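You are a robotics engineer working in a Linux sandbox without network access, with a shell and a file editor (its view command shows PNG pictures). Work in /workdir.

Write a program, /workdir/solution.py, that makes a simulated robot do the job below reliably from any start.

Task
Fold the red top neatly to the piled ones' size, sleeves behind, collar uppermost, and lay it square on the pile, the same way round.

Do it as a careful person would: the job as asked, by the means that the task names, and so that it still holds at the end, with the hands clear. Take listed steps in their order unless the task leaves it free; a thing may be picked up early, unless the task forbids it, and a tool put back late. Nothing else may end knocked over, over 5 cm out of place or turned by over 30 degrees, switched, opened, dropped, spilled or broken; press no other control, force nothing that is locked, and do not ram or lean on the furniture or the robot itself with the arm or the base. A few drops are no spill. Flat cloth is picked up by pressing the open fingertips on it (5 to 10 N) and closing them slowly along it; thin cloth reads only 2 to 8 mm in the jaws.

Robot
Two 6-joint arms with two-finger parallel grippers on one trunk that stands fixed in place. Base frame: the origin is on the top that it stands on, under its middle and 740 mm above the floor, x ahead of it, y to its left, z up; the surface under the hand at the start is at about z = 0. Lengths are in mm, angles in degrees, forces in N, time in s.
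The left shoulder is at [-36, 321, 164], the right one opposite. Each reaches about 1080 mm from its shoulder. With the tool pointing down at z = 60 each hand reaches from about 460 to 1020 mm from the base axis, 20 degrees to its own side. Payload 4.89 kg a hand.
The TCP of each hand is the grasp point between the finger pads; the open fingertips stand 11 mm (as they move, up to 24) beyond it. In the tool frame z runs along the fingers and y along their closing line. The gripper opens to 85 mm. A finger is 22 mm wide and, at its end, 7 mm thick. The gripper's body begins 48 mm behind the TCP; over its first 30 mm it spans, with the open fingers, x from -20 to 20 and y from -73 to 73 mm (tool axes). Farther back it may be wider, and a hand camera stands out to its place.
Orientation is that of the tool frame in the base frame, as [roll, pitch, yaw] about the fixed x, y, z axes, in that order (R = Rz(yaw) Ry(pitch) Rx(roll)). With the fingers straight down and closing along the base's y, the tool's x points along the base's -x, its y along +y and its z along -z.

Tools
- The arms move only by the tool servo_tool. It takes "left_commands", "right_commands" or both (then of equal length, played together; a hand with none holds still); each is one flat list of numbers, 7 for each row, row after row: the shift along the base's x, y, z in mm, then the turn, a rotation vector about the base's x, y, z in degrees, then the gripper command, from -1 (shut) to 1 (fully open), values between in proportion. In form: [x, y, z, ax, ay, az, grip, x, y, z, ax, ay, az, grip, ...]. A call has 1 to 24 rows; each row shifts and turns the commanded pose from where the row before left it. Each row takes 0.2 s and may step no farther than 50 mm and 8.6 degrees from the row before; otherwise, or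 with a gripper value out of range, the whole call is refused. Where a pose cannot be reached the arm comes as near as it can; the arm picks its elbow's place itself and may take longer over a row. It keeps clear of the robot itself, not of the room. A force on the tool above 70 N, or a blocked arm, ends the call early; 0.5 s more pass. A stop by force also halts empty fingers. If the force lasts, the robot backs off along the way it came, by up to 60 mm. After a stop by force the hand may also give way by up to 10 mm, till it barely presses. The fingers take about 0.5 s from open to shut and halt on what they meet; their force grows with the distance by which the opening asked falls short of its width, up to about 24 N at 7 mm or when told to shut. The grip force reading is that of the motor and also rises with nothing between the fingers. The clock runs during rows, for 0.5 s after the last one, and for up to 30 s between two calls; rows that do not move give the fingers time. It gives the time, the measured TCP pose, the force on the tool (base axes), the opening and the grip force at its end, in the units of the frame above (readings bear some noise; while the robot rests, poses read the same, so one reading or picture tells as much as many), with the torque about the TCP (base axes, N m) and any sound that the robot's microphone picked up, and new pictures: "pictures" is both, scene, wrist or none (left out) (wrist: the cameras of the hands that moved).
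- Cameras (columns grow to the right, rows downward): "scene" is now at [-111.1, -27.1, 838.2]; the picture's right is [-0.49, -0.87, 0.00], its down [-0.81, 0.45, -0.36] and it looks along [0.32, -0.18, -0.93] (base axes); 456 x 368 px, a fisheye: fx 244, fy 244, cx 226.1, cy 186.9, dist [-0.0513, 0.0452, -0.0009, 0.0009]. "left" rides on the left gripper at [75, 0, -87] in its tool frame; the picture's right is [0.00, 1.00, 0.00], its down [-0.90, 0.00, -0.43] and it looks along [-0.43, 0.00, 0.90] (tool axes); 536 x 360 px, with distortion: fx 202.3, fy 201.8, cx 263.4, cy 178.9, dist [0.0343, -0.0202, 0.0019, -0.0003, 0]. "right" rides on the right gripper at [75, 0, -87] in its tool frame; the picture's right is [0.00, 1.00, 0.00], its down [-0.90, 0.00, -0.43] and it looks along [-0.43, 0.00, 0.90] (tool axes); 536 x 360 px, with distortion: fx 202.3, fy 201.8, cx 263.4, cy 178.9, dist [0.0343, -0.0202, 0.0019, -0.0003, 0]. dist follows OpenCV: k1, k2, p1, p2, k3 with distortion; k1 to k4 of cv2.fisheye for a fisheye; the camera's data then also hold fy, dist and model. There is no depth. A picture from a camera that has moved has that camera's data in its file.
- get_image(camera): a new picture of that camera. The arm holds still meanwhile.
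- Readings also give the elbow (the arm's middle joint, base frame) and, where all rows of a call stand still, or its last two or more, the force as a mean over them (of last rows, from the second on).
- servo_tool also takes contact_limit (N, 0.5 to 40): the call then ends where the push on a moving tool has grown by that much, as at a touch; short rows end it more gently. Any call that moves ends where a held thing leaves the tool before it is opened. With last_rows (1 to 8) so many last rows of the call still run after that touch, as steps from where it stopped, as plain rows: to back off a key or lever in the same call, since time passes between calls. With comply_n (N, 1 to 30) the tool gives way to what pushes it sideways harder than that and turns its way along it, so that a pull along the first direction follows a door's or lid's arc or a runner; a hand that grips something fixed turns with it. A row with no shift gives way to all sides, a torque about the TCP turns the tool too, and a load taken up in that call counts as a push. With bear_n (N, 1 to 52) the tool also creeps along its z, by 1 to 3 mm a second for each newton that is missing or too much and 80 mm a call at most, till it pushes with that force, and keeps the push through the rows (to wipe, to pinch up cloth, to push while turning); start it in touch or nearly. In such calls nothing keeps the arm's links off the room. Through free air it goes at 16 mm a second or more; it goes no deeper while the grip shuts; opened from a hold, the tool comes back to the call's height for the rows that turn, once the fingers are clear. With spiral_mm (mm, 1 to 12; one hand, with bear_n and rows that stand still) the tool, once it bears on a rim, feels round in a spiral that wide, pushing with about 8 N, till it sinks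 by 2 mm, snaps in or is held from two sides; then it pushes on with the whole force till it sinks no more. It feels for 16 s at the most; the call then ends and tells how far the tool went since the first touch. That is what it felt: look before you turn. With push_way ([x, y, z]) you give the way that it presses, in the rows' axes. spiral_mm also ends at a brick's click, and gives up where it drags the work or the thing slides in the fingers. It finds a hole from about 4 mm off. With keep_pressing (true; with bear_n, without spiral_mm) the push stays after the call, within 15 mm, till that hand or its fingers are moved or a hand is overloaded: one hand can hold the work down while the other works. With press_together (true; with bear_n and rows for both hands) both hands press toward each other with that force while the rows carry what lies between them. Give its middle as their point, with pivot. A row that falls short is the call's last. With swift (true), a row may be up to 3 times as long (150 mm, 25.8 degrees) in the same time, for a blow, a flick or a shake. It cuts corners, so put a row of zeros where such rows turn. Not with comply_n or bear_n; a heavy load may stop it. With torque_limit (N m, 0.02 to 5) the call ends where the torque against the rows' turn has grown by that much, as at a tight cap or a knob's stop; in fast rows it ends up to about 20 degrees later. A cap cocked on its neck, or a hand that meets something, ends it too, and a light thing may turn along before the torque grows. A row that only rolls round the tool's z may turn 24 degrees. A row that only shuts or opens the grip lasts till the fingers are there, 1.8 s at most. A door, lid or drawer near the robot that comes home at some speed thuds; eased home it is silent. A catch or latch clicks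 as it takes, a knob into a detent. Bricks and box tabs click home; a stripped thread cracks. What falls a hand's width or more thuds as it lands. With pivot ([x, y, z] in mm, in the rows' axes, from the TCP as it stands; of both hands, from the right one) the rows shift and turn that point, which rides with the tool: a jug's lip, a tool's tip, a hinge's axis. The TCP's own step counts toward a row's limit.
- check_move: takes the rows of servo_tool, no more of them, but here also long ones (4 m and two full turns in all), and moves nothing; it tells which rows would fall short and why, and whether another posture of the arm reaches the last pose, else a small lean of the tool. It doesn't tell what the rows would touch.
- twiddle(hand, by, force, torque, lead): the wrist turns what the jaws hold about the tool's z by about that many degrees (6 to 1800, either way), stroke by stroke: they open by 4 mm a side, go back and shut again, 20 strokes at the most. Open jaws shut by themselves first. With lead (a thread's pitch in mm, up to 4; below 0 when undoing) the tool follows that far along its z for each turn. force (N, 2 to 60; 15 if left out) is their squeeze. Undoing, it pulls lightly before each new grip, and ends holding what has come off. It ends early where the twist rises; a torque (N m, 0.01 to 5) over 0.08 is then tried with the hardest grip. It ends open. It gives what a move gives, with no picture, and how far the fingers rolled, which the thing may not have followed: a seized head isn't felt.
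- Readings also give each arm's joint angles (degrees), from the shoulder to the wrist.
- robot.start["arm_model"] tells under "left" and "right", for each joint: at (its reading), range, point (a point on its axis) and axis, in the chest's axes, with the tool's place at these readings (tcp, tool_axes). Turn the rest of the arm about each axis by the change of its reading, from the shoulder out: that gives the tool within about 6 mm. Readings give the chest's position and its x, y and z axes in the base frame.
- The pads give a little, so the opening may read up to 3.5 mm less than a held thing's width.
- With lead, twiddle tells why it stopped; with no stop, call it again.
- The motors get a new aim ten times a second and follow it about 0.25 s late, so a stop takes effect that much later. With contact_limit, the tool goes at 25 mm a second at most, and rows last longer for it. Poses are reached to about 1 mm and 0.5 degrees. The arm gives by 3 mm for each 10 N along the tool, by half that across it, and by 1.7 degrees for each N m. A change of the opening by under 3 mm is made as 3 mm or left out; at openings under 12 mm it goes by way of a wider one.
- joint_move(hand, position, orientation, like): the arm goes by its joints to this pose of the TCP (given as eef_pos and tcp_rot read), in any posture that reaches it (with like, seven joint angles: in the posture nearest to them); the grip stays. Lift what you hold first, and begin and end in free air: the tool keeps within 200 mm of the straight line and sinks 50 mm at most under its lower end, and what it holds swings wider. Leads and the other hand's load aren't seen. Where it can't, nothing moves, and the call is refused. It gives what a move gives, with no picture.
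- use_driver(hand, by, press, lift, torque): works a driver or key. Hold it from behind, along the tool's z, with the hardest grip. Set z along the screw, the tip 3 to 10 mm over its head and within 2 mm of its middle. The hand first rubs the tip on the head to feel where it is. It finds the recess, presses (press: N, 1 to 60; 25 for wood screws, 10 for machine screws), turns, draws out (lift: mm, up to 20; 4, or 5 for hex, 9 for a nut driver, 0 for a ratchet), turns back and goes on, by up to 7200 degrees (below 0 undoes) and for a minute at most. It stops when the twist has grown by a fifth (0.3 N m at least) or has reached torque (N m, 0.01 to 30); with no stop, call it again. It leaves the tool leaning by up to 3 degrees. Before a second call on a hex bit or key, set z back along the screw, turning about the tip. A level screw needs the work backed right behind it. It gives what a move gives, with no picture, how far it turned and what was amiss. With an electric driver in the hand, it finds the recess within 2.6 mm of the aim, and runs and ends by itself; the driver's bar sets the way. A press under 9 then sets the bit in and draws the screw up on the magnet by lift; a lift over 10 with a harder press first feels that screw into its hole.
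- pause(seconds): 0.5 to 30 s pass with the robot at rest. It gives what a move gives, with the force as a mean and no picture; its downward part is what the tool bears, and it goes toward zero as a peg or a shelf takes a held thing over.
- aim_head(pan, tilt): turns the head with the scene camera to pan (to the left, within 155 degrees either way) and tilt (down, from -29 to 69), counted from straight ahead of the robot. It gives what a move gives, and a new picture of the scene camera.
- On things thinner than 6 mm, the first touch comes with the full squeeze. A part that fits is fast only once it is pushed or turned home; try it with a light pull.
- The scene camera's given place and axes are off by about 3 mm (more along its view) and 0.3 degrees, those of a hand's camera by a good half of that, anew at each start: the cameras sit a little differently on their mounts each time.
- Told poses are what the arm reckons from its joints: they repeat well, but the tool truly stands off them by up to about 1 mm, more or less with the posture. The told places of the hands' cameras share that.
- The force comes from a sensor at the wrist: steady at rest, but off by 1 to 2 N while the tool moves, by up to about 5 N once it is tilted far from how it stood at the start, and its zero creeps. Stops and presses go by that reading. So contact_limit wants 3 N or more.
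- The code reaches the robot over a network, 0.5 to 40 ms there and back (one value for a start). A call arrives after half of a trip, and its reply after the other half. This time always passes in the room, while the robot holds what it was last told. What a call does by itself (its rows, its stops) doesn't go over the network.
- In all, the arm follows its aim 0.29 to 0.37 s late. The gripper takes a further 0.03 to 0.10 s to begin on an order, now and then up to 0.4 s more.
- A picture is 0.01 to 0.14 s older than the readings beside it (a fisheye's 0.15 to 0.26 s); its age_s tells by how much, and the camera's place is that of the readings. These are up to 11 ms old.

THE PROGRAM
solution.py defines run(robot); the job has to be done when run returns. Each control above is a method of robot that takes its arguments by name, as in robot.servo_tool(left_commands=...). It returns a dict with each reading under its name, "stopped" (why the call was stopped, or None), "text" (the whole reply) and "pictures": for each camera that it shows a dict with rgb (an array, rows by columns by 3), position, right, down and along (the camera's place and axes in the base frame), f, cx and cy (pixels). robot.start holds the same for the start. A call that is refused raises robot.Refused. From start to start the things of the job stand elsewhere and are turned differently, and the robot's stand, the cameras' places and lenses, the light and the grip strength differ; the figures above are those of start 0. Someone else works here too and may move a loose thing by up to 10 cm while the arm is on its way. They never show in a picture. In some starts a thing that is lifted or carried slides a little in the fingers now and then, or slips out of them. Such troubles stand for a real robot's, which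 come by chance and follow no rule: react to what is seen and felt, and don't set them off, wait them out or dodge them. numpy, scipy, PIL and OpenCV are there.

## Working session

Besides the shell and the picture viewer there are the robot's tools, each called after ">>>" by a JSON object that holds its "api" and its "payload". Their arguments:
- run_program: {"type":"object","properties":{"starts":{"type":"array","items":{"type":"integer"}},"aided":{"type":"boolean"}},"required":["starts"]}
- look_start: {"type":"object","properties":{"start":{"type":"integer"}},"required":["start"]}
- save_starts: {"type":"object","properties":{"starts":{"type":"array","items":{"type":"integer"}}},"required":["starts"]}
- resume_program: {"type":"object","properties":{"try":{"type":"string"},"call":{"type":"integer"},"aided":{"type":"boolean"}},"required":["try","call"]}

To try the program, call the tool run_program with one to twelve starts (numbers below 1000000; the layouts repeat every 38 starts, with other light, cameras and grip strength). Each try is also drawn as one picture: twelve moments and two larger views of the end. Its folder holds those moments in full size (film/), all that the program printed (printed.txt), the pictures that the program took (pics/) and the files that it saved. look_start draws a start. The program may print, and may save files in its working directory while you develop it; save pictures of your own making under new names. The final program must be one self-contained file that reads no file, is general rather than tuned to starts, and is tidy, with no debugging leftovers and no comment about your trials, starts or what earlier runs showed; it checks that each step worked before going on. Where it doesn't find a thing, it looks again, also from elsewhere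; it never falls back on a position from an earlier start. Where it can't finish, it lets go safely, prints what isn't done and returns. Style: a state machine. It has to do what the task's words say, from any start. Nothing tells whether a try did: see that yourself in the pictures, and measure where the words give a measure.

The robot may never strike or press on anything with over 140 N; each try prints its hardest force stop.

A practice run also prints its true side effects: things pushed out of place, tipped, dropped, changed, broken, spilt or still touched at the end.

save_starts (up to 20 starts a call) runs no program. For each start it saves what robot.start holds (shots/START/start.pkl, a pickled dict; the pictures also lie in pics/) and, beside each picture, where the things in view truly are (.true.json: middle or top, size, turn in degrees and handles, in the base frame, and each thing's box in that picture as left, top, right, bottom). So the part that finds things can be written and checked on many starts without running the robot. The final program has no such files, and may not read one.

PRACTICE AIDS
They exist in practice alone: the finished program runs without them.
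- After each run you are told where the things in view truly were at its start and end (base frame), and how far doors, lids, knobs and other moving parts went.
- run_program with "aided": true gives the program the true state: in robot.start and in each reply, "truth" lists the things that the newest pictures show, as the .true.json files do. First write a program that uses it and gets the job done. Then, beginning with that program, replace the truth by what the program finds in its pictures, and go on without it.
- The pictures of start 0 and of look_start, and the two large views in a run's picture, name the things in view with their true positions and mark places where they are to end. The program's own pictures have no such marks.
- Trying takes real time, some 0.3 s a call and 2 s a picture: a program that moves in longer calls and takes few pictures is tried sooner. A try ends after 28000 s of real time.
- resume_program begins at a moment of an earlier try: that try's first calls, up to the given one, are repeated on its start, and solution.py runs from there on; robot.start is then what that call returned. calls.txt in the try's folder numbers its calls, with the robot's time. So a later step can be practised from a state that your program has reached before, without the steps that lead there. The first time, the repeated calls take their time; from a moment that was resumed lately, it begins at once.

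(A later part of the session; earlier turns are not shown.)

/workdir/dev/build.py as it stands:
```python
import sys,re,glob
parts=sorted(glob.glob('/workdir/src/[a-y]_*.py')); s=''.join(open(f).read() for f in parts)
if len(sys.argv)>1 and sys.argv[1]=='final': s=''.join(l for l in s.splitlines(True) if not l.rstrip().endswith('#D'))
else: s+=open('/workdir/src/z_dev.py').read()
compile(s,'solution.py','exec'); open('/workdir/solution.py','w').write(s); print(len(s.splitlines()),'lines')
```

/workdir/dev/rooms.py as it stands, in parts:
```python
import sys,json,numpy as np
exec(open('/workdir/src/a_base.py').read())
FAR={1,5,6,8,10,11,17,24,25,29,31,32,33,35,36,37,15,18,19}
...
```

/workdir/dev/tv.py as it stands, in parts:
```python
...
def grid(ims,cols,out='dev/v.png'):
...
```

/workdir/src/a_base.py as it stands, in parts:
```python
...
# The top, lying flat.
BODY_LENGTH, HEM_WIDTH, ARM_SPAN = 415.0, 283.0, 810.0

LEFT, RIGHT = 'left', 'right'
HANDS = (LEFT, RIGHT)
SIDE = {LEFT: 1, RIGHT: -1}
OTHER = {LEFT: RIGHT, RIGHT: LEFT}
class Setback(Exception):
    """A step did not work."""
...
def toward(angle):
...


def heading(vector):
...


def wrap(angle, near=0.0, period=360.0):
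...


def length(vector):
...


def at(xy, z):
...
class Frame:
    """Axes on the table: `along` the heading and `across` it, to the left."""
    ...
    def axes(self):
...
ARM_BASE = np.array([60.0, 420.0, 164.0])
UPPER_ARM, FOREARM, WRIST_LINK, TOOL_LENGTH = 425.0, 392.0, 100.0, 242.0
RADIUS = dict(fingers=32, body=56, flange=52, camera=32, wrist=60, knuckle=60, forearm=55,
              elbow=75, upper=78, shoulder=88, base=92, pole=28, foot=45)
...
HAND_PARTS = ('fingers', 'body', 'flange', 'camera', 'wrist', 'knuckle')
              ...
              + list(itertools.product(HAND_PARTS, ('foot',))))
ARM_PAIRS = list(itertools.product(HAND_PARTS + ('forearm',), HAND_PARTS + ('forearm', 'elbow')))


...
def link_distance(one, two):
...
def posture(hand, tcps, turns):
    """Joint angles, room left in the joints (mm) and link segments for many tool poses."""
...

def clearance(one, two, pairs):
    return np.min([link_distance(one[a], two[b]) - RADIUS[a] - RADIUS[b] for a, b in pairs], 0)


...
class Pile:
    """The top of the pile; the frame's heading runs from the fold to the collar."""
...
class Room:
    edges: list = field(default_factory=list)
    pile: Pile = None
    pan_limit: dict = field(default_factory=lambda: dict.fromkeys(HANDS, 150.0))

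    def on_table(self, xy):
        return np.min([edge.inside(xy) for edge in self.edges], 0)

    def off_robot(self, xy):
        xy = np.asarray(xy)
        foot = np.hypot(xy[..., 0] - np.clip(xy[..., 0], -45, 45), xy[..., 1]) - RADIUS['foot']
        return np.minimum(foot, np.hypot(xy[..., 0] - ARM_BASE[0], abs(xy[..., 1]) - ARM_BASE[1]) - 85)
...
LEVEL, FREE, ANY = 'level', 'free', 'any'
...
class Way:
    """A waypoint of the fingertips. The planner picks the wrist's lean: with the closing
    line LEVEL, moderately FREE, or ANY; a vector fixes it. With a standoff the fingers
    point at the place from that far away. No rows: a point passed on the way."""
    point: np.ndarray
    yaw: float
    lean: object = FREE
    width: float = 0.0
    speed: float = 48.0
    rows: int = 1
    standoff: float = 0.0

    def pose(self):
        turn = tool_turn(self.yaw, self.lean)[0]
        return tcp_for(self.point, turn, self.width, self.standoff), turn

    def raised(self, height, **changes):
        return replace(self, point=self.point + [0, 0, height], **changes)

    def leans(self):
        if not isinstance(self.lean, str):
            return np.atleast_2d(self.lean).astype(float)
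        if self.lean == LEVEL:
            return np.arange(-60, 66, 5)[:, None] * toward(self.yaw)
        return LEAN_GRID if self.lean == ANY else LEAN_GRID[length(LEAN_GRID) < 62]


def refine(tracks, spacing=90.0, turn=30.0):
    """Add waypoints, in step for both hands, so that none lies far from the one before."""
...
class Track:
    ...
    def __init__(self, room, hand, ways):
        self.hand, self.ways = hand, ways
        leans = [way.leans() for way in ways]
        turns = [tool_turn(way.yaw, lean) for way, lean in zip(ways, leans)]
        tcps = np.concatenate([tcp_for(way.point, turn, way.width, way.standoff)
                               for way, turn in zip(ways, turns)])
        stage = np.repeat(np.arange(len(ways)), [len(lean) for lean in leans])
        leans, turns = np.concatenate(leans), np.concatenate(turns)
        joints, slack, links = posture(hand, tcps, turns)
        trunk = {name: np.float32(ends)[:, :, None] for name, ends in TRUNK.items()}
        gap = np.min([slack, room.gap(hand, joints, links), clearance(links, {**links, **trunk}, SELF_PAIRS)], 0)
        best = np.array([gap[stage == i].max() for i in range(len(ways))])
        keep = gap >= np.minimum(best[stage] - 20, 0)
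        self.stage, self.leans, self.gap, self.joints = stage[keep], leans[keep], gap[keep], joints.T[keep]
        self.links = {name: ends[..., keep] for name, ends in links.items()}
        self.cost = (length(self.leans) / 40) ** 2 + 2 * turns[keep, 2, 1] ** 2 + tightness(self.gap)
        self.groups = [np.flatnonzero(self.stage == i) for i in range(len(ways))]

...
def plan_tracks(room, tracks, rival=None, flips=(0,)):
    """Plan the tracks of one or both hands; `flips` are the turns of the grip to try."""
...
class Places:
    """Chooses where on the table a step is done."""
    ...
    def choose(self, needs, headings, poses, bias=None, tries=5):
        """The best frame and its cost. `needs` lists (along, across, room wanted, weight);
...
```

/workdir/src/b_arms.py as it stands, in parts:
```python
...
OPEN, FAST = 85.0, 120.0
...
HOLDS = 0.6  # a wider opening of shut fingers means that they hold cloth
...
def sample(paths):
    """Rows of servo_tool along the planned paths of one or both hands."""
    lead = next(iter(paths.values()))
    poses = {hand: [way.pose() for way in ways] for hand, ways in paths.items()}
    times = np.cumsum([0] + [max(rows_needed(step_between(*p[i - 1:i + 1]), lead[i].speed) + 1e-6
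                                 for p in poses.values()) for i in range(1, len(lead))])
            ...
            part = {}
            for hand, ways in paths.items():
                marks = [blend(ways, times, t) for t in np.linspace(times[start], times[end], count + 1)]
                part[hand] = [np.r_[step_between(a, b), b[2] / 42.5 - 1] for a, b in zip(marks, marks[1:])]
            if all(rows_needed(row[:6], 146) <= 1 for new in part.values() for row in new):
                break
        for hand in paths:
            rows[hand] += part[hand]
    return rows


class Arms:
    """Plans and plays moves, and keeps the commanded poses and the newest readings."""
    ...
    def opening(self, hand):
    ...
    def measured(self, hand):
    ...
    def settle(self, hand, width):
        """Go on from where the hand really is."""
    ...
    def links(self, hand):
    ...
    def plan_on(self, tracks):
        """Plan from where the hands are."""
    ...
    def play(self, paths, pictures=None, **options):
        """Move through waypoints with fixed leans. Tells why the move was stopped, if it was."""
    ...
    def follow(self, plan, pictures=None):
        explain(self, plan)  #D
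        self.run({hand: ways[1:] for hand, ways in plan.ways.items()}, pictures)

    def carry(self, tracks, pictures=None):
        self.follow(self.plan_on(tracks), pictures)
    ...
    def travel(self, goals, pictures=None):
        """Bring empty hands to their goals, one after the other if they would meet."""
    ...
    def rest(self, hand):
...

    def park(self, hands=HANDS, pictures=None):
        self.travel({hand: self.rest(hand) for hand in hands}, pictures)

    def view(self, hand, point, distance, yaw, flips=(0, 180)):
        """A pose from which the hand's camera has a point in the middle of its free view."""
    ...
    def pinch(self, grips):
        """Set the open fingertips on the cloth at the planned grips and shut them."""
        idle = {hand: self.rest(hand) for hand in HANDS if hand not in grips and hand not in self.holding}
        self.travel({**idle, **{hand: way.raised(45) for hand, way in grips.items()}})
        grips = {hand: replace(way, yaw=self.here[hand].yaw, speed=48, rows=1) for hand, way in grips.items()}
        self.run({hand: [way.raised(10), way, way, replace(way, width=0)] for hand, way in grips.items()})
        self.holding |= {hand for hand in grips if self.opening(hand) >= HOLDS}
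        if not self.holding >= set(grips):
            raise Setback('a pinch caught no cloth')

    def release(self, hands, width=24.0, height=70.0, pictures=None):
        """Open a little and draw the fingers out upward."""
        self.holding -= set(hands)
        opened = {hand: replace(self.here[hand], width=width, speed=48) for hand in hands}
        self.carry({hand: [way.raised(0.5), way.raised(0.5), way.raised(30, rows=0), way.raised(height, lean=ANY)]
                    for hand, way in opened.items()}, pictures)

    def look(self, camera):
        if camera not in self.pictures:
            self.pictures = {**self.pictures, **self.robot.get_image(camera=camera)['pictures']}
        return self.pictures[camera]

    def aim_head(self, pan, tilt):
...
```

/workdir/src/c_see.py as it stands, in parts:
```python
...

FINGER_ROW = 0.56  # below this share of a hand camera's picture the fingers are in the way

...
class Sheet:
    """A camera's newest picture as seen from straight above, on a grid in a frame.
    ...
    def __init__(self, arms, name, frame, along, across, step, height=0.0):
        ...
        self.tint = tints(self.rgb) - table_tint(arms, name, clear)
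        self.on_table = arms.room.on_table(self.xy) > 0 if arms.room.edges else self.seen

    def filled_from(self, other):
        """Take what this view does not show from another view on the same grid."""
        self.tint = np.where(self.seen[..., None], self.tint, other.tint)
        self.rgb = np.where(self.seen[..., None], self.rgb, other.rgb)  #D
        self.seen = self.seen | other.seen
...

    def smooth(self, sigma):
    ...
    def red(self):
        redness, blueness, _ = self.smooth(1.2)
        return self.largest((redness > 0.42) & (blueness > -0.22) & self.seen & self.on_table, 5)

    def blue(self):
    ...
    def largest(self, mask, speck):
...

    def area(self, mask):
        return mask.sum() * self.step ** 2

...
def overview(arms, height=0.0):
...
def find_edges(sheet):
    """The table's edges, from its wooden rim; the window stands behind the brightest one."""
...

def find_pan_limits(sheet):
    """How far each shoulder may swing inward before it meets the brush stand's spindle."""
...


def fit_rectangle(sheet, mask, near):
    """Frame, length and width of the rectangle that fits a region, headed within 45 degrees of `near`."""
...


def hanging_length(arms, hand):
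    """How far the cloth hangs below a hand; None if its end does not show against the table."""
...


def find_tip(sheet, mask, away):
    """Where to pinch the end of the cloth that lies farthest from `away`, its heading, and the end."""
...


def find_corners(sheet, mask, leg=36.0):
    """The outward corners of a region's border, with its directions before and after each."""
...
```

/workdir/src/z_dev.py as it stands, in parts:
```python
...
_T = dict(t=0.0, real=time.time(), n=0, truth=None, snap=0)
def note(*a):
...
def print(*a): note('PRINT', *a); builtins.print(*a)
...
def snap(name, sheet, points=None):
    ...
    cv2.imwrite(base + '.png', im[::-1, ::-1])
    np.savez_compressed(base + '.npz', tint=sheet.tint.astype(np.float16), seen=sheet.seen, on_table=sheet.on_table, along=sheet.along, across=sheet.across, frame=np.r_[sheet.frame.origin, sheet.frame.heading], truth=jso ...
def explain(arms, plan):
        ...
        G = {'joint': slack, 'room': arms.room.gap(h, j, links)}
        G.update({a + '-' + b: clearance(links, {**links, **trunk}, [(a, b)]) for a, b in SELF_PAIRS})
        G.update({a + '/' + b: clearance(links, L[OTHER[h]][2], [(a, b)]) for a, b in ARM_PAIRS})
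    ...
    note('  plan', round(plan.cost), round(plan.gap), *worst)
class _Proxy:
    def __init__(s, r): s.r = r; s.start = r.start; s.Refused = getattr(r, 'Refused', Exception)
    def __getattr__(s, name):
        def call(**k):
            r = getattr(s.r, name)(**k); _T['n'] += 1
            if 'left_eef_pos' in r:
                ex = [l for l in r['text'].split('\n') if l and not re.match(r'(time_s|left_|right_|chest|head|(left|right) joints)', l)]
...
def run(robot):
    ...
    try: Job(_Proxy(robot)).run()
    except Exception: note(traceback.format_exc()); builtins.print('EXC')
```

View /workdir/dev/v.png

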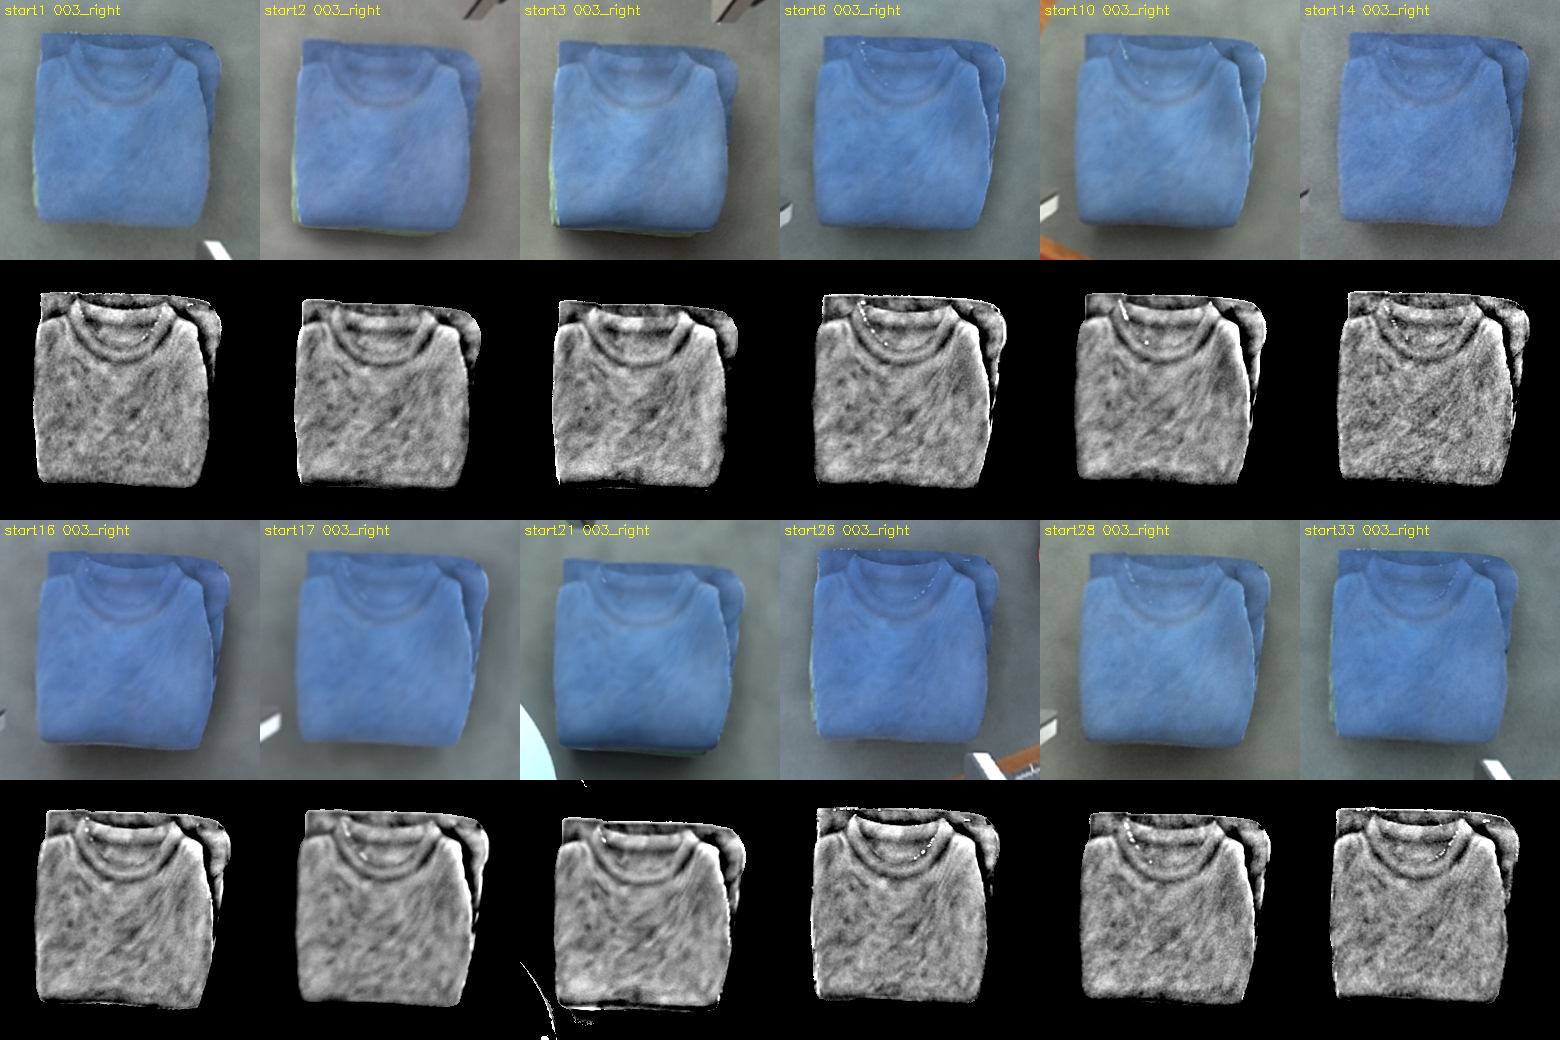

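```bash
cd /workdir; cp -r src dev/src_013; python3 - <<'E'
import re
p='src/a_base.py'; s=open(p).read()
s=s.replace('''BODY_LENGTH, HEM_WIDTH, ARM_SPAN = 415.0, 283.0, 810.0
''','''BODY_LENGTH, HEM_WIDTH, CHEST_WIDTH = 415.0, 283.0, 330.0
''')
s=s.replace('''ARM_PAIRS = list(itertools.product(HAND_PARTS + ('forearm',), HAND_PARTS + ('forearm', 'elbow')))
''','''ARM_PAIRS = (list(itertools.product(HAND_PARTS + ('forearm', 'elbow'), repeat=2))
             + list(itertools.product(HAND_PARTS + ('forearm',), ('upper', 'shoulder', 'base')))
             + list(itertools.product(('upper', 'shoulder'), ('body', 'wrist', 'knuckle', 'forearm'))))
''')
s=s.replace('''def clearance(one, two, pairs):
    return np.min([link_distance(one[a], two[b]) - RADIUS[a] - RADIUS[b] for a, b in pairs], 0)
''','''def clearance(one, two, pairs, enough=40.0):
    """The least gap between the given pairs of links; gaps wider than `enough` are not told apart."""
    boxes = [{name: (ends.min((0, 2)), ends.max((0, 2))) for name, ends in links.items()} for links in (one, two)]
    gap = np.full(one['wrist'].shape[-1], enough)
    for a, b in pairs:
        apart = np.maximum(boxes[0][a][0] - boxes[1][b][1], boxes[1][b][0] - boxes[0][a][1])
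        if length(np.maximum(apart, 0)) < RADIUS[a] + RADIUS[b] + enough:
            gap = np.minimum(gap, link_distance(one[a], two[b]) - RADIUS[a] - RADIUS[b])
    return gap
''')
s=s.replace('''    line LEVEL, moderately FREE, or ANY; a vector fixes it. With a standoff the fingers
    point at the place from that far away. No rows: a point passed on the way."""''','''    line LEVEL, moderately FREE, or ANY, and near the `liked` one; a vector fixes it. With a
    standoff the fingers point at the place from that far away. No rows: a point passed on the way."""''')
s=s.replace('''    standoff: float = 0.0

    def pose''','''    standoff: float = 0.0
    liked: object = None

    def pose''')
s=s.replace('''        stage = np.repeat(np.arange(len(ways)), [len(lean) for lean in leans])
''','''        stage = np.repeat(np.arange(len(ways)), [len(lean) for lean in leans])
        strain = np.concatenate([length(lean) / 40 if way.liked is None else length(lean - way.liked) / 14
                                 for way, lean in zip(ways, leans)])
''')
s=s.replace("self.cost = (length(self.leans) / 40) ** 2 +","self.cost = strain[keep] ** 2 +")
open(p,'w').write(s)

p='src/b_arms.py'; s=open(p).read()
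s=s.replace('''        for hand, ways in paths.items():
            self.here[hand] = replace(ways[-1], rows=1)
            astray = length(self.measured(hand)[0] - ways[-1].pose()[0])
            if self.reading['stopped'] or astray > 15:
                note('ASTRAY', hand, round(astray), ways[-1])  #D
                self.settle(hand, ways[-1].width)
        if any(self.opening(hand) < HOLDS for hand in self.holding):
            raise Setback('the cloth slipped out of the fingers')
        return self.reading['stopped']
''','''        stopped = self.reading['stopped']
        for hand, ways in paths.items():
            self.here[hand] = replace(ways[-1], rows=1, liked=None)
            astray = length(self.measured(hand)[0] - ways[-1].pose()[0])
            if self.reading['stopped'] or astray > 15:
                note('ASTRAY', hand, round(astray), ways[-1].point, ways[-1].lean)  #D
                self.settle(hand, ways[-1].width)
                stopped = stopped or 'the arm fell short'
        if any(self.opening(hand) < HOLDS for hand in self.holding):
            self.holding = {hand for hand in self.holding if self.opening(hand) >= HOLDS}
            raise Setback('the cloth slipped out of the fingers')
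        return stopped
''')
s=s.replace('''        explain(self, plan)  #D
''','''        explain(self, plan)  #D
        if plan.gap < -14:
            raise Setback('there is no room for a move')
''')
s=s.replace('''        idle = {hand: self.rest(hand) for hand in HANDS if hand not in grips and hand not in self.holding}
        self.travel({**idle, **{hand: way.raised(45) for hand, way in grips.items()}})
        grips = {hand: replace(way, yaw=self.here[hand].yaw, speed=48, rows=1) for hand, way in grips.items()}
        self.run({hand: [way.raised(10), way, way, replace(way, width=0)] for hand, way in grips.items()})
        self.holding |= {hand for hand in grips if self.opening(hand) >= HOLDS}
        if not self.holding >= set(grips):
            raise Setback('a pinch caught no cloth')
''','''        idle = {hand: self.rest(hand) for hand in HANDS if hand not in grips and hand not in self.holding}
        self.travel({**idle, **{hand: way.raised(45) for hand, way in grips.items()}})
        grips = {hand: replace(way, speed=48, rows=1) for hand, way in grips.items()}
        self.here.update({hand: replace(self.here[hand], yaw=way.yaw) for hand, way in grips.items()})
        self.run({hand: [way.raised(10), way, way, replace(way, width=0)] for hand, way in grips.items()})
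        self.holding |= {hand for hand in grips if self.opening(hand) >= HOLDS}
        if not self.holding >= set(grips):
            raise Setback('a pinch caught no cloth')

    def pinch_for(self, grips, tracks):
        """Pinch in such a way that the arms can go on along the tracks; gives the plan for these."""
        plan = self.plan({hand: [grips[hand], *tracks[hand]] for hand in grips}, (0, 180))
        if not plan.sound:
            explain(self, plan)  #D
        if plan.gap < -14:
            raise Setback('the cloth lies out of reach')
        self.pinch({hand: ways[0] for hand, ways in plan.ways.items()})
        return plan
''')
open(p,'w').write(s)

p='src/c_see.py'; s=open(p).read()
s=s.replace("other.rgb)  #D","other.rgb)")
s=s.replace('''        self.on_table = arms.room.on_table(self.xy) > 0 if arms.room.edges else self.seen
''','''        self.on_table = arms.room.on_table(self.xy) > 0 if arms.room.edges else self.seen
        self.in_front = (self.xy[..., 0] > -60) & (abs(self.xy[..., 1]) < 520)
''')
s=s.replace("& (blueness > -0.22) & self.seen & self.on_table, 5)","& (blueness > -0.22) & self.seen & self.on_table & self.in_front, 5)")
s=s.replace('''    def area(self, mask):''','''    def read(self, image, xy):
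        """The values of an image on this grid at places on the table."""
        cells = (self.frame.local(xy) - [self.along[0], self.across[0]]) / self.step
        return ndimage.map_coordinates(image.astype(np.float32), np.moveaxis(cells, -1, 0), order=1)

    def area(self, mask):''')
a=s.index('def find_pan_limits'); b=s.index('def fit_rectangle')
s=s[:a]+'''def find_spindle(sheet):
    """Where the spindle of the brush stand rises from its teal plate; None without a stand."""
    redness, blueness, _ = sheet.smooth(3)
    plate = sheet.largest((redness < -0.45) & (abs(blueness) < 0.2) & sheet.seen & sheet.on_table, 12)
    if sheet.area(plate) > 3000:
        return np.array(cv2.minAreaRect(sheet.xy[plate].astype(np.float32))[0])
    return None


def pan_limit(hand, spindle):
    """How far a shoulder may swing inward before it meets the spindle."""
    if spindle is not None:
        away = spindle * [1, SIDE[hand]] - ARM_BASE[:2]
        if length(away) < SHOULDER_SWEEP and away[0] < 0:
            return heading(-away[::-1]) - 17.5
    return FREE_PAN


'''+s[b:]
a=s.index('def hanging_length'); b=s.index('def find_tip')
s=s[:a]+'''def seam_darkness(sheet, frame, alongs, acrosses, radii, half=36.0):
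    """How dark the clearest thin arc is that has its lowest point at one of the given places."""
    light = cv2.GaussianBlur(np.log(np.maximum(sheet.rgb, 0).sum(-1) + 10), (0, 0), 1.3 / sheet.step)
    along, across, radius = (grid.reshape(-1, 1) for grid in np.meshgrid(alongs, acrosses, radii))
    angle = np.linspace(-half, half, 25) / radius
    on, inside, outside = (sheet.read(light, frame.place(along + radius - (radius + off) * np.cos(angle),
                                                         across + (radius + off) * np.sin(angle)))
                           for off in (0, -5, 5))
    darkness = np.clip(np.minimum(inside, outside) - on, -0.04, 0.04).mean(1)
    note('   seam', 1000 * darkness.max(), *[g[darkness.argmax(), 0] for g in (along, across, radius)])  #D
    return darkness.max()


def find_pile(sheet, near):
    """The top of the pile, headed toward its collar, and how much clearer that is than any other side."""
    mask = sheet.blue()
    if not 24000 < sheet.area(mask) < 52000:
        return None, 0.0
    frame, *size = fit_rectangle(sheet, mask, near)
    seams = [seam_darkness(sheet, frame.moved(turn=90 * quarter), np.arange(18, 44, 1.5), np.arange(-12, 13, 3), (46, 52, 58))
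             for quarter in range(4)]
    quarter = int(np.argmax(seams))
    pile = Pile(frame.moved(turn=90 * quarter), size[quarter % 2], size[1 - quarter % 2], PILE_HEIGHT)
    return pile, seams[quarter] - sorted(seams)[-2]


'''+s[b:]
s+='''

def border_run(sheet, mask, frame, across, reach):
    """How far the region runs on along the frame from its origin, at places across it."""
    along = np.arange(0, reach, 1.0)
    inside = sheet.read(mask, frame.place(along[:, None], across)) > 0.5
    return np.cumprod(inside, 0).sum(0).astype(float)


def find_neck(sheet, mask, start):
    """A frame between the collar's tips, which lie some way along `start`, and how ill the outline fits."""
    across = np.arange(-84, 85, 3.0)
    shape = np.where(abs(across) < 50, -16 * (1 - (across / 50) ** 2), -0.55 * np.maximum(abs(across) - 54, 0))
    best = None
    for shift in np.arange(-60, 61, 2.0):
        above = border_run(sheet, mask, start, across + shift, 200) - shape
        slope, top = np.polyfit(across, above, 1)
        slope = np.clip(slope, -0.2, 0.2)
        misfit = np.std(above - slope * across)
        if top > 25 and (best is None or misfit < best[1]):
            best = start.moved(top, shift, -np.degrees(np.arctan(slope))), misfit
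    return best or (start, np.inf)


def front_shows(sheet, mask, neck):
    """Above 0 if the collar's seam runs deep as on the front, below 0 if shallow as on the back."""
    bottom = np.median(border_run(sheet, mask, neck.moved(-70), np.arange(-12, 13, 3.0), 100)) - 70
    across = np.arange(-9, 10, 3)
    front = seam_darkness(sheet, neck.moved(bottom), np.arange(-44, -28, 1.0), across, (52, 60, 70))
    back = seam_darkness(sheet, neck.moved(bottom), np.arange(-25, -14, 1.0), across, (80, 100, 130))
    return front - back
'''
s=s.replace('''FINGER_ROW = 0.56''','''PILE_HEIGHT = 50.0
FINGER_ROW = 0.56''')
open(p,'w').write(s)
p='src/a_base.py'; s=open(p).read()
s=s.replace('''UPPER_ARM, FOREARM''','''SHOULDER_SWEEP, FREE_PAN = 224.0, 150.0
UPPER_ARM, FOREARM''',1).replace("dict.fromkeys(HANDS, 150.0)","dict.fromkeys(HANDS, FREE_PAN)")
open(p,'w').write(s)
E
cat > src/d_job.py <<'E'


# ---------------------------------------------------------------- the job

HEM_GRIP = 21.0       # from a hem corner to the middle of the pinch
FOLDED_WIDTH = 196.0
SLEEVE_REACH = np.array([163.0, 370.0])  # where a spread sleeve is pinched, from the middle of the hem
TRIES = 7


def natural_side(frame):
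    """+1 if the left hand works best on the frame's left, else -1."""
    return 1 if toward(frame.heading + 90) @ toward(80) > 0 else -1


def patch(along, across, room, weight=1.0):
    """Needs of free space for a rectangle."""
    return [(a, c, room, weight) for a in np.linspace(*along, 6) for c in np.linspace(*across, 4)]


def abreast(frame, along, half, height=0.0, **details):
    """Both hands side by side, closing along the frame; the left one at `half` across it."""
    return {hand: Way(at(frame.place(along, SIDE[hand] * half), height), frame.heading + 90, **details)
            for hand in HANDS}


def paired(start, moves):
    """Tracks that carry cloth between both hands, which turn with the line that joins them.

    `moves` are poses of both hands; the line never turns through the way in which the arms would cross."""
    def line(pose):
        span = pose[LEFT].point - pose[RIGHT].point
        return np.r_[(pose[LEFT].point + pose[RIGHT].point) / 2, length(span) / 2, wrap(heading(span), 80)]

    tracks = {hand: [] for hand in HANDS}
    for before, after in zip([start, *moves], moves):
        parts = 1 + int(abs(line(after)[4] - line(before)[4]) / 25)
        for part in range(1, parts + 1):
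            *middle, half, angle = line(before) + (line(after) - line(before)) * part / parts
            for hand in HANDS:
                way = after[hand] if part == parts else Way(None, 0, speed=after[hand].speed, rows=0)
                tracks[hand].append(replace(way, point=middle + at(SIDE[hand] * half * toward(angle), 0),
                                            yaw=start[hand].yaw + angle - line(start)[4]))
    return tracks


def sweep(frame, half, steps, floor=0.0):
    """Poses of both hands, passed without a stop, from (along, height, speed)."""
    return [abreast(frame, along, half, floor + height, speed=speed, rows=0) for along, height, speed in steps]


class Job:
    """The state machine: each state does one step, checks it and names the next."""

    def __init__(self, robot):
        self.room = Room()
        self.arms = Arms(robot, self.room)
        self.places, self.chosen = None, {}
        self.spindle = None
        self.side = 1           # of the lane, for the left hand
        self.holder = RIGHT     # the hand that took hold last
        self.hang = 0.0         # the length of cloth between the hands
        self.passes = 0
        self.hem = self.hem_side = self.body = self.view = None

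    # ---- where the steps are done

    def place(self, name, *arguments, **options):
        if name not in self.chosen:
            self.chosen[name], cost = self.places.choose(*arguments, **options)
            note('place', name, self.chosen[name].origin, self.chosen[name].heading, round(cost))  #D
        return self.chosen[name]

    def trail_place(self):
        """Where the holding hand trails the cloth's free end onto the table for the other."""
        holder = self.holder
        return self.place(
            'trail ' + holder, patch((-60, 120), (-50, 50), 40) + patch((120, 300), (-50, 50), 20, 0.2),
            90 * SIDE[holder] + np.arange(-30, 31, 15),
            lambda frame: [{OTHER[holder]: Way(at(frame.place(along), 0), frame.heading, LEVEL, 60)}
                           for along in (0, 180)]
            + [{holder: Way(at(frame.place(along), height), frame.heading, ANY)}
               for along, height in ((-100, 800), (420, 350))], tries=4)

    def hem_place(self):
        """Where the hem is set down from the cuffs; the frame heads toward the hands."""
        return self.place(
            'hem', patch((-30, 130), (-145, 145), 30) + patch((130, 240), (-200, 200), 10, 0.15),
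            np.r_[150:211:10.0, -30:31:10.0],
            lambda frame: [abreast(frame, 10, 120 * natural_side(frame), lean=LEVEL, width=45),
                           abreast(frame, 130, 425 * natural_side(frame), 165),
                           abreast(frame, 210, 180 * natural_side(frame), 40)],
            lambda xy, angle: 6.0 * (toward(angle)[0] > 0))

    def lane(self):
        """Where the top is laid flat; the frame runs from the hem to the collar."""
        side = self.side
        return self.place(
            'lane', patch((0, 120), (-142, 142), 22) + patch((120, BODY_LENGTH), (-165, 165), 12, 0.7)
            + patch((BODY_LENGTH, 490), (-165, 165), 22, 0.5),
            [angle for angle in np.arange(-180, 180, 7.5) if natural_side(Frame(np.zeros(2), angle)) == side],
            lambda frame: [abreast(frame, 15, 120 * side, lean=LEVEL, width=45), abreast(frame, 500, 120 * side, 490),
                           abreast(frame, BODY_LENGTH - 35, 74 * side, lean=LEVEL, width=56)], tries=6)

    def swap_place(self):
        """Where the hem can be taken with either hand on either corner."""
        return self.place(
            'swap', patch((-20, 90), (-145, 145), 30) + patch((90, 260), (-160, 160), 15, 0.4),
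            np.r_[-120:-79:10.0, 60:101:10.0],
            lambda frame: [abreast(frame, 10, 120 * side, lean=LEVEL, width=45) for side in (1, -1)], tries=6)

    # ---- looking

    def close_view(self, frame, along, across, distance, step=2.0, height=3.0):
        """A sheet of a part of the table from the right hand's camera, filled in from the head's."""
        arms = self.arms
        wide = across[1] - across[0] > along[1] - along[0]
        goal = arms.view(RIGHT, at(frame.place(np.mean(along), np.mean(across)), height), distance,
                         frame.heading + (0 if wide else 90))
        arms.travel({RIGHT: goal, LEFT: arms.rest(LEFT)}, 'both')
        along, across = (np.add(span, [-70 * step, 70 * step]) for span in (along, across))
        return Sheet(arms, RIGHT, frame, along, across, step, height).filled_from(
            Sheet(arms, 'scene', frame, along, across, step, height))

    def look_at_pile(self):
        """Find the pile anew, and which way its collar points."""
        arms, room = self.arms, self.room
        sheet = overview(arms, 42)
        if sheet.area(sheet.blue()) < 9000:
            raise Setback('the pile is not to be seen')
        frame = fit_rectangle(sheet, sheet.blue(), 0)[0]
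        for distance, turn in ((270, 0), (220, 90)):
            sheet = self.close_view(frame.moved(turn=turn), (-100, 100), (-101, 101), distance, 1.0, 42)
            pile, clearness = find_pile(sheet, frame.heading)
            note('pile', pile, 1000 * clearness)  #D
            snap('pile', sheet)  #D
            if clearness > 0.004:
                room.pile = pile
                return
        raise Setback('the collar of the pile is not to be seen')

    def find_hem(self, sheet):
        found = find_hem(sheet, sheet.red())
        note('hem', found and (found[0].origin, round(found[0].heading), round(found[1]), round(found[2], 1)))  #D
        snap('hem', sheet, found and [found[0].place(0, c * found[1] / 2) for c in (-1, 1)])  #D
        if found is None or found[2] > 14:
            raise Setback('the hem does not lie open')
        return found[:2]

    # ---- states: getting ready

    def survey(self):
        """Find the table's edges and what stands in the way of the shoulders."""
        arms, room = self.arms, self.room
        arms.park()
        for pan in (-12, 15, -40):
            arms.aim_head(pan, 69)
            room.edges = find_edges(overview(arms))
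            if len(room.edges) >= 2:
                break
        else:
            raise Setback('the edges of the table are not to be seen')
        self.look_for_spindle()
        return self.clear_shoulder if room.pan_limit[LEFT] < 70 else self.choose_places

    def look_for_spindle(self):
        self.spindle = find_spindle(overview(self.arms, 15))
        self.room.pan_limit = {hand: pan_limit(hand, self.spindle) for hand in HANDS}
        note('spindle', self.spindle, self.room.pan_limit)  #D

    def clear_shoulder(self):
        """The left shoulder would knock the brush stand: slide that a little farther off, by its spindle."""
        arms = self.arms
        away = self.spindle - ARM_BASE[:2]
        shift = at(away * ((SHOULDER_SWEEP + 7) / length(away) - 1), 0)
        grip = Way(at(self.spindle - 10 * toward(-10), 30), 170.0, 40 * toward(-10), 46.0)
        moved = replace(grip, point=grip.point + shift, width=0, speed=12)
        arms.travel({LEFT: Way(at(ARM_BASE[:2] + 450 * toward(50), 330), 0.0, (0.0, 0.0), OPEN),
                     RIGHT: grip.raised(125)})
        grip, moved = (replace(way, yaw=arms.here[RIGHT].yaw) for way in (grip, moved))
        arms.run({RIGHT: [grip, replace(grip, width=0)]}, 'both')
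        if 4 < arms.opening(RIGHT) < 20:
            arms.run({RIGHT: [moved]})
        opened = replace(arms.here[RIGHT], width=34, speed=48)
        arms.run({RIGHT: [opened, opened.raised(125)]})
        arms.park(pictures='scene')
        self.look_for_spindle()
        return self.choose_places

    def choose_places(self):
        """Read the pile, and see which hand will have to hold which side of the top there."""
        self.look_at_pile()
        self.places, self.chosen = Places(self.room), {}
        pile = self.room.pile
        self.side = min((1, -1), key=lambda side: sum(
            plan_tracks(self.room, {hand: [way] for hand, way in pose.items()}, flips=(0, 180)).cost
            for pose in sweep(pile.frame, -74 * side, ((-170, 125, 48), (40, 20, 48)), pile.height)))
        note('side', self.side)  #D
        return self.take_heap

    # ---- states: shaking out

    def take_heap(self):
        """Pinch an outlying end of the heap."""
        arms = self.arms
        arms.park(pictures='scene')
        sheet = overview(arms, 12)
        mask = sheet.red()
        if sheet.area(mask) < 6000:
            raise Setback('the red top is not to be seen')
        border, peaks, turn = find_corners(sheet, mask)
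        middle = sheet.xy[mask].mean(0)
        options = []
        for i in sorted(peaks, key=lambda i: -length(border[i] - middle))[:4]:
            near = sheet.xy[mask][length(sheet.xy[mask] - border[i]) < 45].mean(0)
            height = 2 if self.room.pile.distance(near) > 15 else self.room.pile.height + 3
            for hand in HANDS:
                plan = plan_tracks(self.room, {hand: [Way(at(near, height), heading(near - border[i]), LEVEL, 60)]},
                                   arms.links(OTHER[hand]), (0, 180, 45, -45))
                options.append((plan.cost - length(border[i] - middle) / 4 + 4 * (hand == LEFT), hand, plan.ways[hand][0]))
        _, self.holder, grip = min(options, key=lambda option: option[0])
        arms.pinch({self.holder: grip})
        self.passes = 0
        return self.hand_over

    def hand_over(self):
        """Let the cloth hang, trail its lowest end onto the table and pinch that with the other hand."""
        arms, holder, taker = self.arms, self.holder, OTHER[self.holder]
        place = self.trail_place()
        if taker in arms.holding:
            start = arms.here[holder]
            arms.carry({holder: [start.raised(max(220 - start.point[2], 1), lean=FREE, speed=80)]})
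            self.bring_over_table(place.place(150), 0.5)
            arms.holding.discard(taker)
            arms.run({taker: [replace(arms.here[taker], width=60)]})
            arms.park([taker])
        start = arms.here[holder]
        arms.follow(min((arms.plan_on({holder: [
            start.raised(max(300 - start.point[2], 1), lean=ANY, speed=80, rows=0),
            Way(at(place.place(-100), 800), start.yaw + turn, ANY, speed=90),
            Way(at(place.place(-100), 799), start.yaw + turn, ANY, rows=2),
            Way(at(place.place(420), 350), start.yaw + turn, ANY, speed=55)]}) for turn in (0, -80, 80)),
            key=lambda plan: plan.cost), 'scene')
        sheet = Sheet(arms, 'scene', place, (-200, 480), (-190, 190), 3, 3)
        mask = sheet.red()
        if not mask.any():
            start = arms.here[holder]
            arms.carry({holder: [replace(start, point=at(place.place(470), 170), lean=ANY)]}, 'scene')
            sheet = Sheet(arms, 'scene', place, (-200, 480), (-190, 190), 3, 3)
            mask = sheet.red()
        if not mask.any():
            raise Setback('the end of the cloth is not to be seen')
        grip, way, end = find_tip(sheet, mask, place.place(700))
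        self.hang = length(end - arms.here[holder].point[:2]) + arms.here[holder].point[2] - 60
        note('tip', place.local(end), way - place.heading, 'hang', self.hang)  #D
        snap('tip', sheet, [grip, end])  #D
        plan = plan_tracks(self.room, {taker: [Way(at(grip, 1), way, LEVEL, 64)]}, arms.links(holder), (0, 180, 25, -25))
        arms.pinch({taker: plan.ways[taker][0]})
        self.holder, self.passes = taker, self.passes + 1
        if self.passes > 5:
            raise Setback('no cuff was found')
        return self.stretch if self.hang > 600 else self.hand_over

    def bring_over_table(self, middle, share):
        """Draw the hands that hold cloth toward a place, so that nothing falls beside the table."""
        arms = self.arms
        tracks = {}
        for hand in arms.holding:
            way = arms.here[hand]
            offset = way.point[:2] - middle
            if length(offset) > 200:
                tracks[hand] = [replace(way, point=at(middle + offset * max(share, 180 / length(offset)), way.point[2]),
                                        lean=ANY, speed=90)]
        if tracks:
            arms.carry(tracks)

    def stretch(self):
        """Pull the cuffs apart so that the body hangs out, and set its hem down flat."""
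        arms = self.arms
        place = self.hem_place()
        side = natural_side(place)
        yaw = {hand: wrap(place.heading + 90, arms.here[hand].yaw, 180) for hand in HANDS}

        def tracks(moves):
            return {hand: [replace(abreast(place, along, side * wide, height, speed=speed, rows=0)[hand], yaw=yaw[hand])
                           for along, wide, height, speed in moves] for hand in HANDS}

        half = np.clip(self.hang / 2 + 25, 320, 385)
        arms.carry({hand: [arms.here[hand].raised(max(200 - arms.here[hand].point[2], 1), lean=ANY, speed=70, rows=0), *ways]
                    for hand, ways in tracks([(-40, half, 470, 80)]).items()})
        outward = {hand: at(SIDE[hand] * side * place.axes[1], 0) for hand in HANDS}
        stopped = arms.play({hand: [replace(arms.here[hand], point=arms.here[hand].point + (460 - half) * outward[hand], speed=8)]
                             for hand in HANDS}, 'scene', contact_limit=4.0)
        half = length(arms.here[LEFT].point - arms.here[RIGHT].point) / 2
        note('taut', bool(stopped), 2 * half)  #D
        if half < 395:
            return self.hand_over
        half -= 4
        arms.carry(tracks([(-60, half, 335, 60), (-35, half, 278, 40), (60, half - 3, 225, 35), (130, half - 8, 165, 35),
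                           (195, 300, 100, 48), (210, 180, 40, 48)]))
        arms.release(HANDS, 55, 90)
        self.hem, self.hem_side = place, side
        return self.take_hem

    def lift_by_hem(self, hem, width, side, landing):
        """Pinch the hem's corners, let the top hang from them, and lay it down as `landing(half)` tells."""
        half = width / 2 - HEM_GRIP
        grips = abreast(hem, 10, side * half, 0.5, lean=LEVEL, width=42)
        moves = sweep(hem, side * half, ((40, 200, 60), (150, 560, 80))) + landing(half + 1)
        self.arms.follow(self.arms.pinch_for(grips, paired(grips, moves)))
        self.arms.release(HANDS)

    def take_hem(self):
        """Take the top by its hem and lay it flat in the lane."""
        hem, width = self.find_hem(self.close_view(self.hem, (-90, 150), (-200, 200), 400))
        if abs(wrap(hem.heading - self.hem.heading)) > 45:
            raise Setback('the hem does not lie as it was put down')
        lane, side = self.lane(), self.side
        self.lift_by_hem(hem, width, self.hem_side, lambda half: [
            abreast(lane, 500, side * half, 560, speed=70), abreast(lane, 500, side * half, 500, rows=3),
            *sweep(lane, side * half, ((470, 440, 40), (415, 378, 35), (310, 325, 35), (20, 22, 40)))])
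        return self.read_face

    def read_face(self):
        """See that the top lies flat, and whether its back is up."""
        lane = self.lane()
        self.view = sheet = self.close_view(lane, (0, 500), (-170, 170), 420)
        hem, width = self.find_hem(sheet)
        self.hem, self.hem_side = hem, self.side
        neck, misfit = find_neck(sheet, sheet.red(), hem.moved(300))
        reach = length(neck.origin - hem.origin)
        note('neck', neck.origin, neck.heading, 'misfit', misfit, 'reach', reach)  #D
        if misfit > 6 or not BODY_LENGTH - 45 < reach < BODY_LENGTH + 25:
            raise Setback('the top does not lie flat')
        self.body = Frame(neck.origin, heading(neck.origin - hem.origin)).moved(-BODY_LENGTH)
        sheet = self.close_view(neck, (-70, 10), (-80, 80), 190, 1.0)
        neck, misfit = find_neck(sheet, sheet.red(), neck.moved(-90))
        front = front_shows(sheet, sheet.red(), neck)
        note('front', 1000 * front, 'misfit', misfit, 'TRUE', true_front(self.body))  #D
        snap('neck', sheet)  #D
        front = true_front(self.body) or front  #D
        if front < 0:
            return self.fold_sleeves
        place = self.swap_place()
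        self.lift_by_hem(hem, width, self.side, lambda half: [
            abreast(place, 210, self.side * half, 560, speed=80),
            *sweep(place, self.side * half, ((210, 420, 70), (150, 160, 60), (20, 22, 40)))])
        self.hem, self.hem_side = place, -self.side
        return self.take_hem

    # ---- states: folding

    def fold_sleeves(self):
        """Draw each sleeve across the back, which folds that side in, and lay it down along the body."""
        arms, body, sheet = self.arms, self.body, self.view
        mask, local = sheet.red(), body.local(sheet.xy)
        for side in (-1, 1):
            sleeve = mask & (side * local[..., 1] > 60) & (local[..., 0] > 390 - 0.3 * np.maximum(abs(local[..., 1]) - 150, 0))
            if sheet.area(sleeve) < 1200:
                raise Setback('a cuff is not to be seen')
            grip, way, end = find_tip(sheet, sleeve, body.place(250, side * 150))
            note('cuff', side, body.local(grip), body.local(end), wrap(way - body.heading))  #D
            across = np.sqrt((SLEEVE_REACH[1] - FOLDED_WIDTH / 2) ** 2 - 90 ** 2) - FOLDED_WIDTH / 2
            steps = ((body.local(grip)[0] - 50, 125, 130, 15, 60), (320, 30, 215, 70, 60), (205, -85, 175, 115, 50),
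                     (SLEEVE_REACH[0] - 5, -across, 90, 125, 35), (105, -75, 80, 150, 48), (95, -10, 22, 165, 48))
            options = []
            for hand in HANDS:
                start = Way(at(grip, 1), way, LEVEL, 64)
                ways = [Way(at(body.place(along, side * off), height), way - side * turn, speed=speed, rows=0)
                        for along, off, height, turn, speed in steps]
                ways[3].rows = 1
                plan = plan_tracks(self.room, refine({hand: [start, *ways]}), arms.resting_links(OTHER[hand]), (0, 180))
                options.append((plan.cost, hand, plan))
            _, hand, plan = min(options, key=lambda option: option[0])
            arms.pinch({hand: plan.ways[hand][0]})
            k = next(i for i, w in enumerate(plan.ways[hand]) if i and w.rows)  #D
            arms.follow(replace(plan, ways={hand: plan.ways[hand][:k + 1]}), 'scene')  #D
            snap('pull', Sheet(arms, 'scene', body, (-60, 560), (-260, 260), 2, 3))  #D
            plan = replace(plan, ways={hand: plan.ways[hand][k:]})  #D
            arms.follow(plan)
            arms.release([hand], 50)
        return self.lay_on_pile

    def lay_on_pile(self):
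        """Hang the top from its folded shoulders, lay its lower half on the pile and fold the upper half over it."""
        arms, body = self.arms, self.body
        arms.park(pictures='scene')
        self.look_at_pile()
        sheet = self.close_view(body, (60, 440), (-130, 130), 330, 1.5)
        mask = sheet.red()
        snap('folded', sheet)  #D
        sides = np.array([border_run(sheet, mask, body.moved(turn=90 * side), -side * np.arange(290, 361, 10.0), 200)
                          for side in (1, -1)])
        left, right = np.median(sides, 1)
        note('sides', sides)  #D
        if abs(left + right - FOLDED_WIDTH) > 45:
            raise Setback('the sides are not folded in as they should be')
        body = body.moved(across=(left - right) / 2)
        half = (left + right) / 2 - 24
        tops = 300 + border_run(sheet, mask, body.moved(300), np.array([half, -half]), 160)
        note('tops', tops, 'half', half)  #D
        along = np.clip(tops.mean() - 21, 360, 395)
        grips = abreast(body, along, self.side * half, 0.5, lean=LEVEL, width=56)
        hang = along - 25
        pile, across = self.room.pile, -self.side * (half + 1)
        hem, collar = 104, 100 - (BODY_LENGTH - hang)
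        moves = (sweep(body, self.side * half, ((along - 50, 110, 45), (200, hang + 90, 60)))
                 + [abreast(pile.frame, hem + 8, across, pile.height + hang + 40, speed=50),
                    abreast(pile.frame, hem + 8, across, pile.height + hang + 20, rows=5)]
                 + sweep(pile.frame, across, ((hem - 5, hang - 5, 25), (hem - 55, hang - 28, 25), (hem - 120, hang - 62, 30),
                                              (hem - 215, hang - 152, 30), (hem - 280, 125, 30)), pile.height))
        moves[-1] = {hand: replace(way, rows=1) for hand, way in moves[-1].items()}
        moves += sweep(pile.frame, across, ((-115, 148, 30), (-35, 120, 30)), pile.height)
        moves += [abreast(pile.frame, collar - back, across, pile.height + height, speed=25, rows=0,
                          liked=35 * pile.frame.axes[0]) for back, height in ((18, 62), (0, 20))]
        plan = arms.pinch_for(grips, paired(grips, moves))
        for k in [[i for i, w in enumerate(plan.ways[LEFT]) if i and w.rows][n] for n in (2, 1)][::-1]:  #D
            k -= len(next(iter(_done(plan))))  #D
        plan = staged(arms, plan)  #D
        arms.follow(plan, 'scene')
        arms.holding.clear()
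        outward = at(pile.frame.axes[0], 0)
        arms.run({hand: [replace(arms.here[hand], point=arms.here[hand].point + out * outward + [0, 0, up], width=20, speed=20)
                         for out, up in ((1, 0), (2, 0), (35, 12))] for hand in HANDS})
        arms.carry({hand: [arms.here[hand].raised(70, lean=ANY, speed=60)] for hand in HANDS})
        return self.verify

    def verify(self):
        pile = self.room.pile
        sheet = self.close_view(pile.frame, (-110, 110), (-111, 111), 300, 1.0, pile.height + 8)
        snap('final', sheet)  #D
        frame, long, wide = fit_rectangle(sheet, sheet.red(), pile.frame.heading)
        note('FINAL', pile.frame.local(frame.origin), frame.heading - pile.frame.heading, long, wide)  #D
        self.arms.park()
        return None

    def recover(self):
        """Put down whatever the hands hold and begin again."""
        arms = self.arms
        if arms.holding and max(arms.here[hand].point[2] for hand in arms.holding) > 100:
            self.bring_over_table(self.trail_place().place(120), 0.3)
            arms.carry({hand: [arms.here[hand].raised(min(160 - arms.here[hand].point[2], -1), lean=ANY, speed=90)]
                        for hand in arms.holding})
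        arms.holding.clear()
        arms.run({hand: [replace(arms.here[hand], width=max(arms.here[hand].width, 50))] for hand in HANDS})
        return self.take_heap if self.places else self.survey

    def run(self):
        state, setbacks = self.survey, 0
        while state is not None:
            note('STATE', state.__name__)  #D
            try:
                state = state()
            except Setback as trouble:
                setbacks += 1
                print(f'{state.__name__}: {trouble}')
                if setbacks >= TRIES:
                    print('Not done: the top is not folded on the pile.')
                    return
                state = self.recover


def run(robot):
    Job(robot).run()
E
python3 - <<'E'
p='/workdir/src/d_job.py'; s=open(p).read()
a=s.index("        for k in [[i for i, w"); b=s.index("        plan = staged(")
s=s[:a]+s[b:]
open(p,'w').write(s)
p='/workdir/src/b_arms.py'; s=open(p).read()
s=s.replace('''    def park(self''','''    def resting_links(self, hand):
        tcp, turn = self.rest(hand).pose()
        return posture(hand, tcp[None], turn[None])[2]

    def park(self''')
open(p,'w').write(s)
p='/workdir/src/z_dev.py'; s=open(p).read()
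s=s.replace('''class _Proxy:''','''def true_front(body):
    t = _T['truth']
    if not t: return 0
    c = np.array(t['own_corners']); d = body.axes[0]; e = (c[3] - c[2])[:2]
    return float(np.sign(d[0] * e[1] - d[1] * e[0]))
def staged(arms, plan):
    """play a two-hand plan stop by stop, with pictures"""
    while True:
        ks = [i for i, w in enumerate(plan.ways[LEFT][:-1]) if i and w.rows and not (plan.ways[LEFT][i + 1].rows > 1)]
        if not ks: return plan
        k = ks[0]
        arms.follow(replace(plan, ways={h: w[:k + 1] for h, w in plan.ways.items()}), 'both')
        plan = replace(plan, ways={h: w[k:] for h, w in plan.ways.items()}, gap=9)
class TimeUp(Exception): pass
LIMIT = 235
class _Proxy:''')
s=s.replace('''            r = getattr(s.r, name)(**k); _T['n'] += 1
''','''            if _T['t'] > LIMIT: raise TimeUp()
            r = getattr(s.r, name)(**k); _T['n'] += 1; _T['t'] = r.get('time_s', _T['t'])
''')
s=s.replace("    except Exception: note(","    except TimeUp: note('TIME UP')\n    except Exception: note(")
s=s.replace("tint=sheet.tint.astype(np.float16),","tint=sheet.tint.astype(np.float16), rgb=sheet.rgb.astype(np.float16),")
s=s.replace("G.update({a + '-' + b: clearance(links, {**links, **trunk}, [(a, b)])","G.update({a + '-' + b: clearance(links, {**links, **trunk}, [(a, b)])")
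open(p,'w').write(s)
E
python3 dev/build.py
```

```text
1474 lines
```

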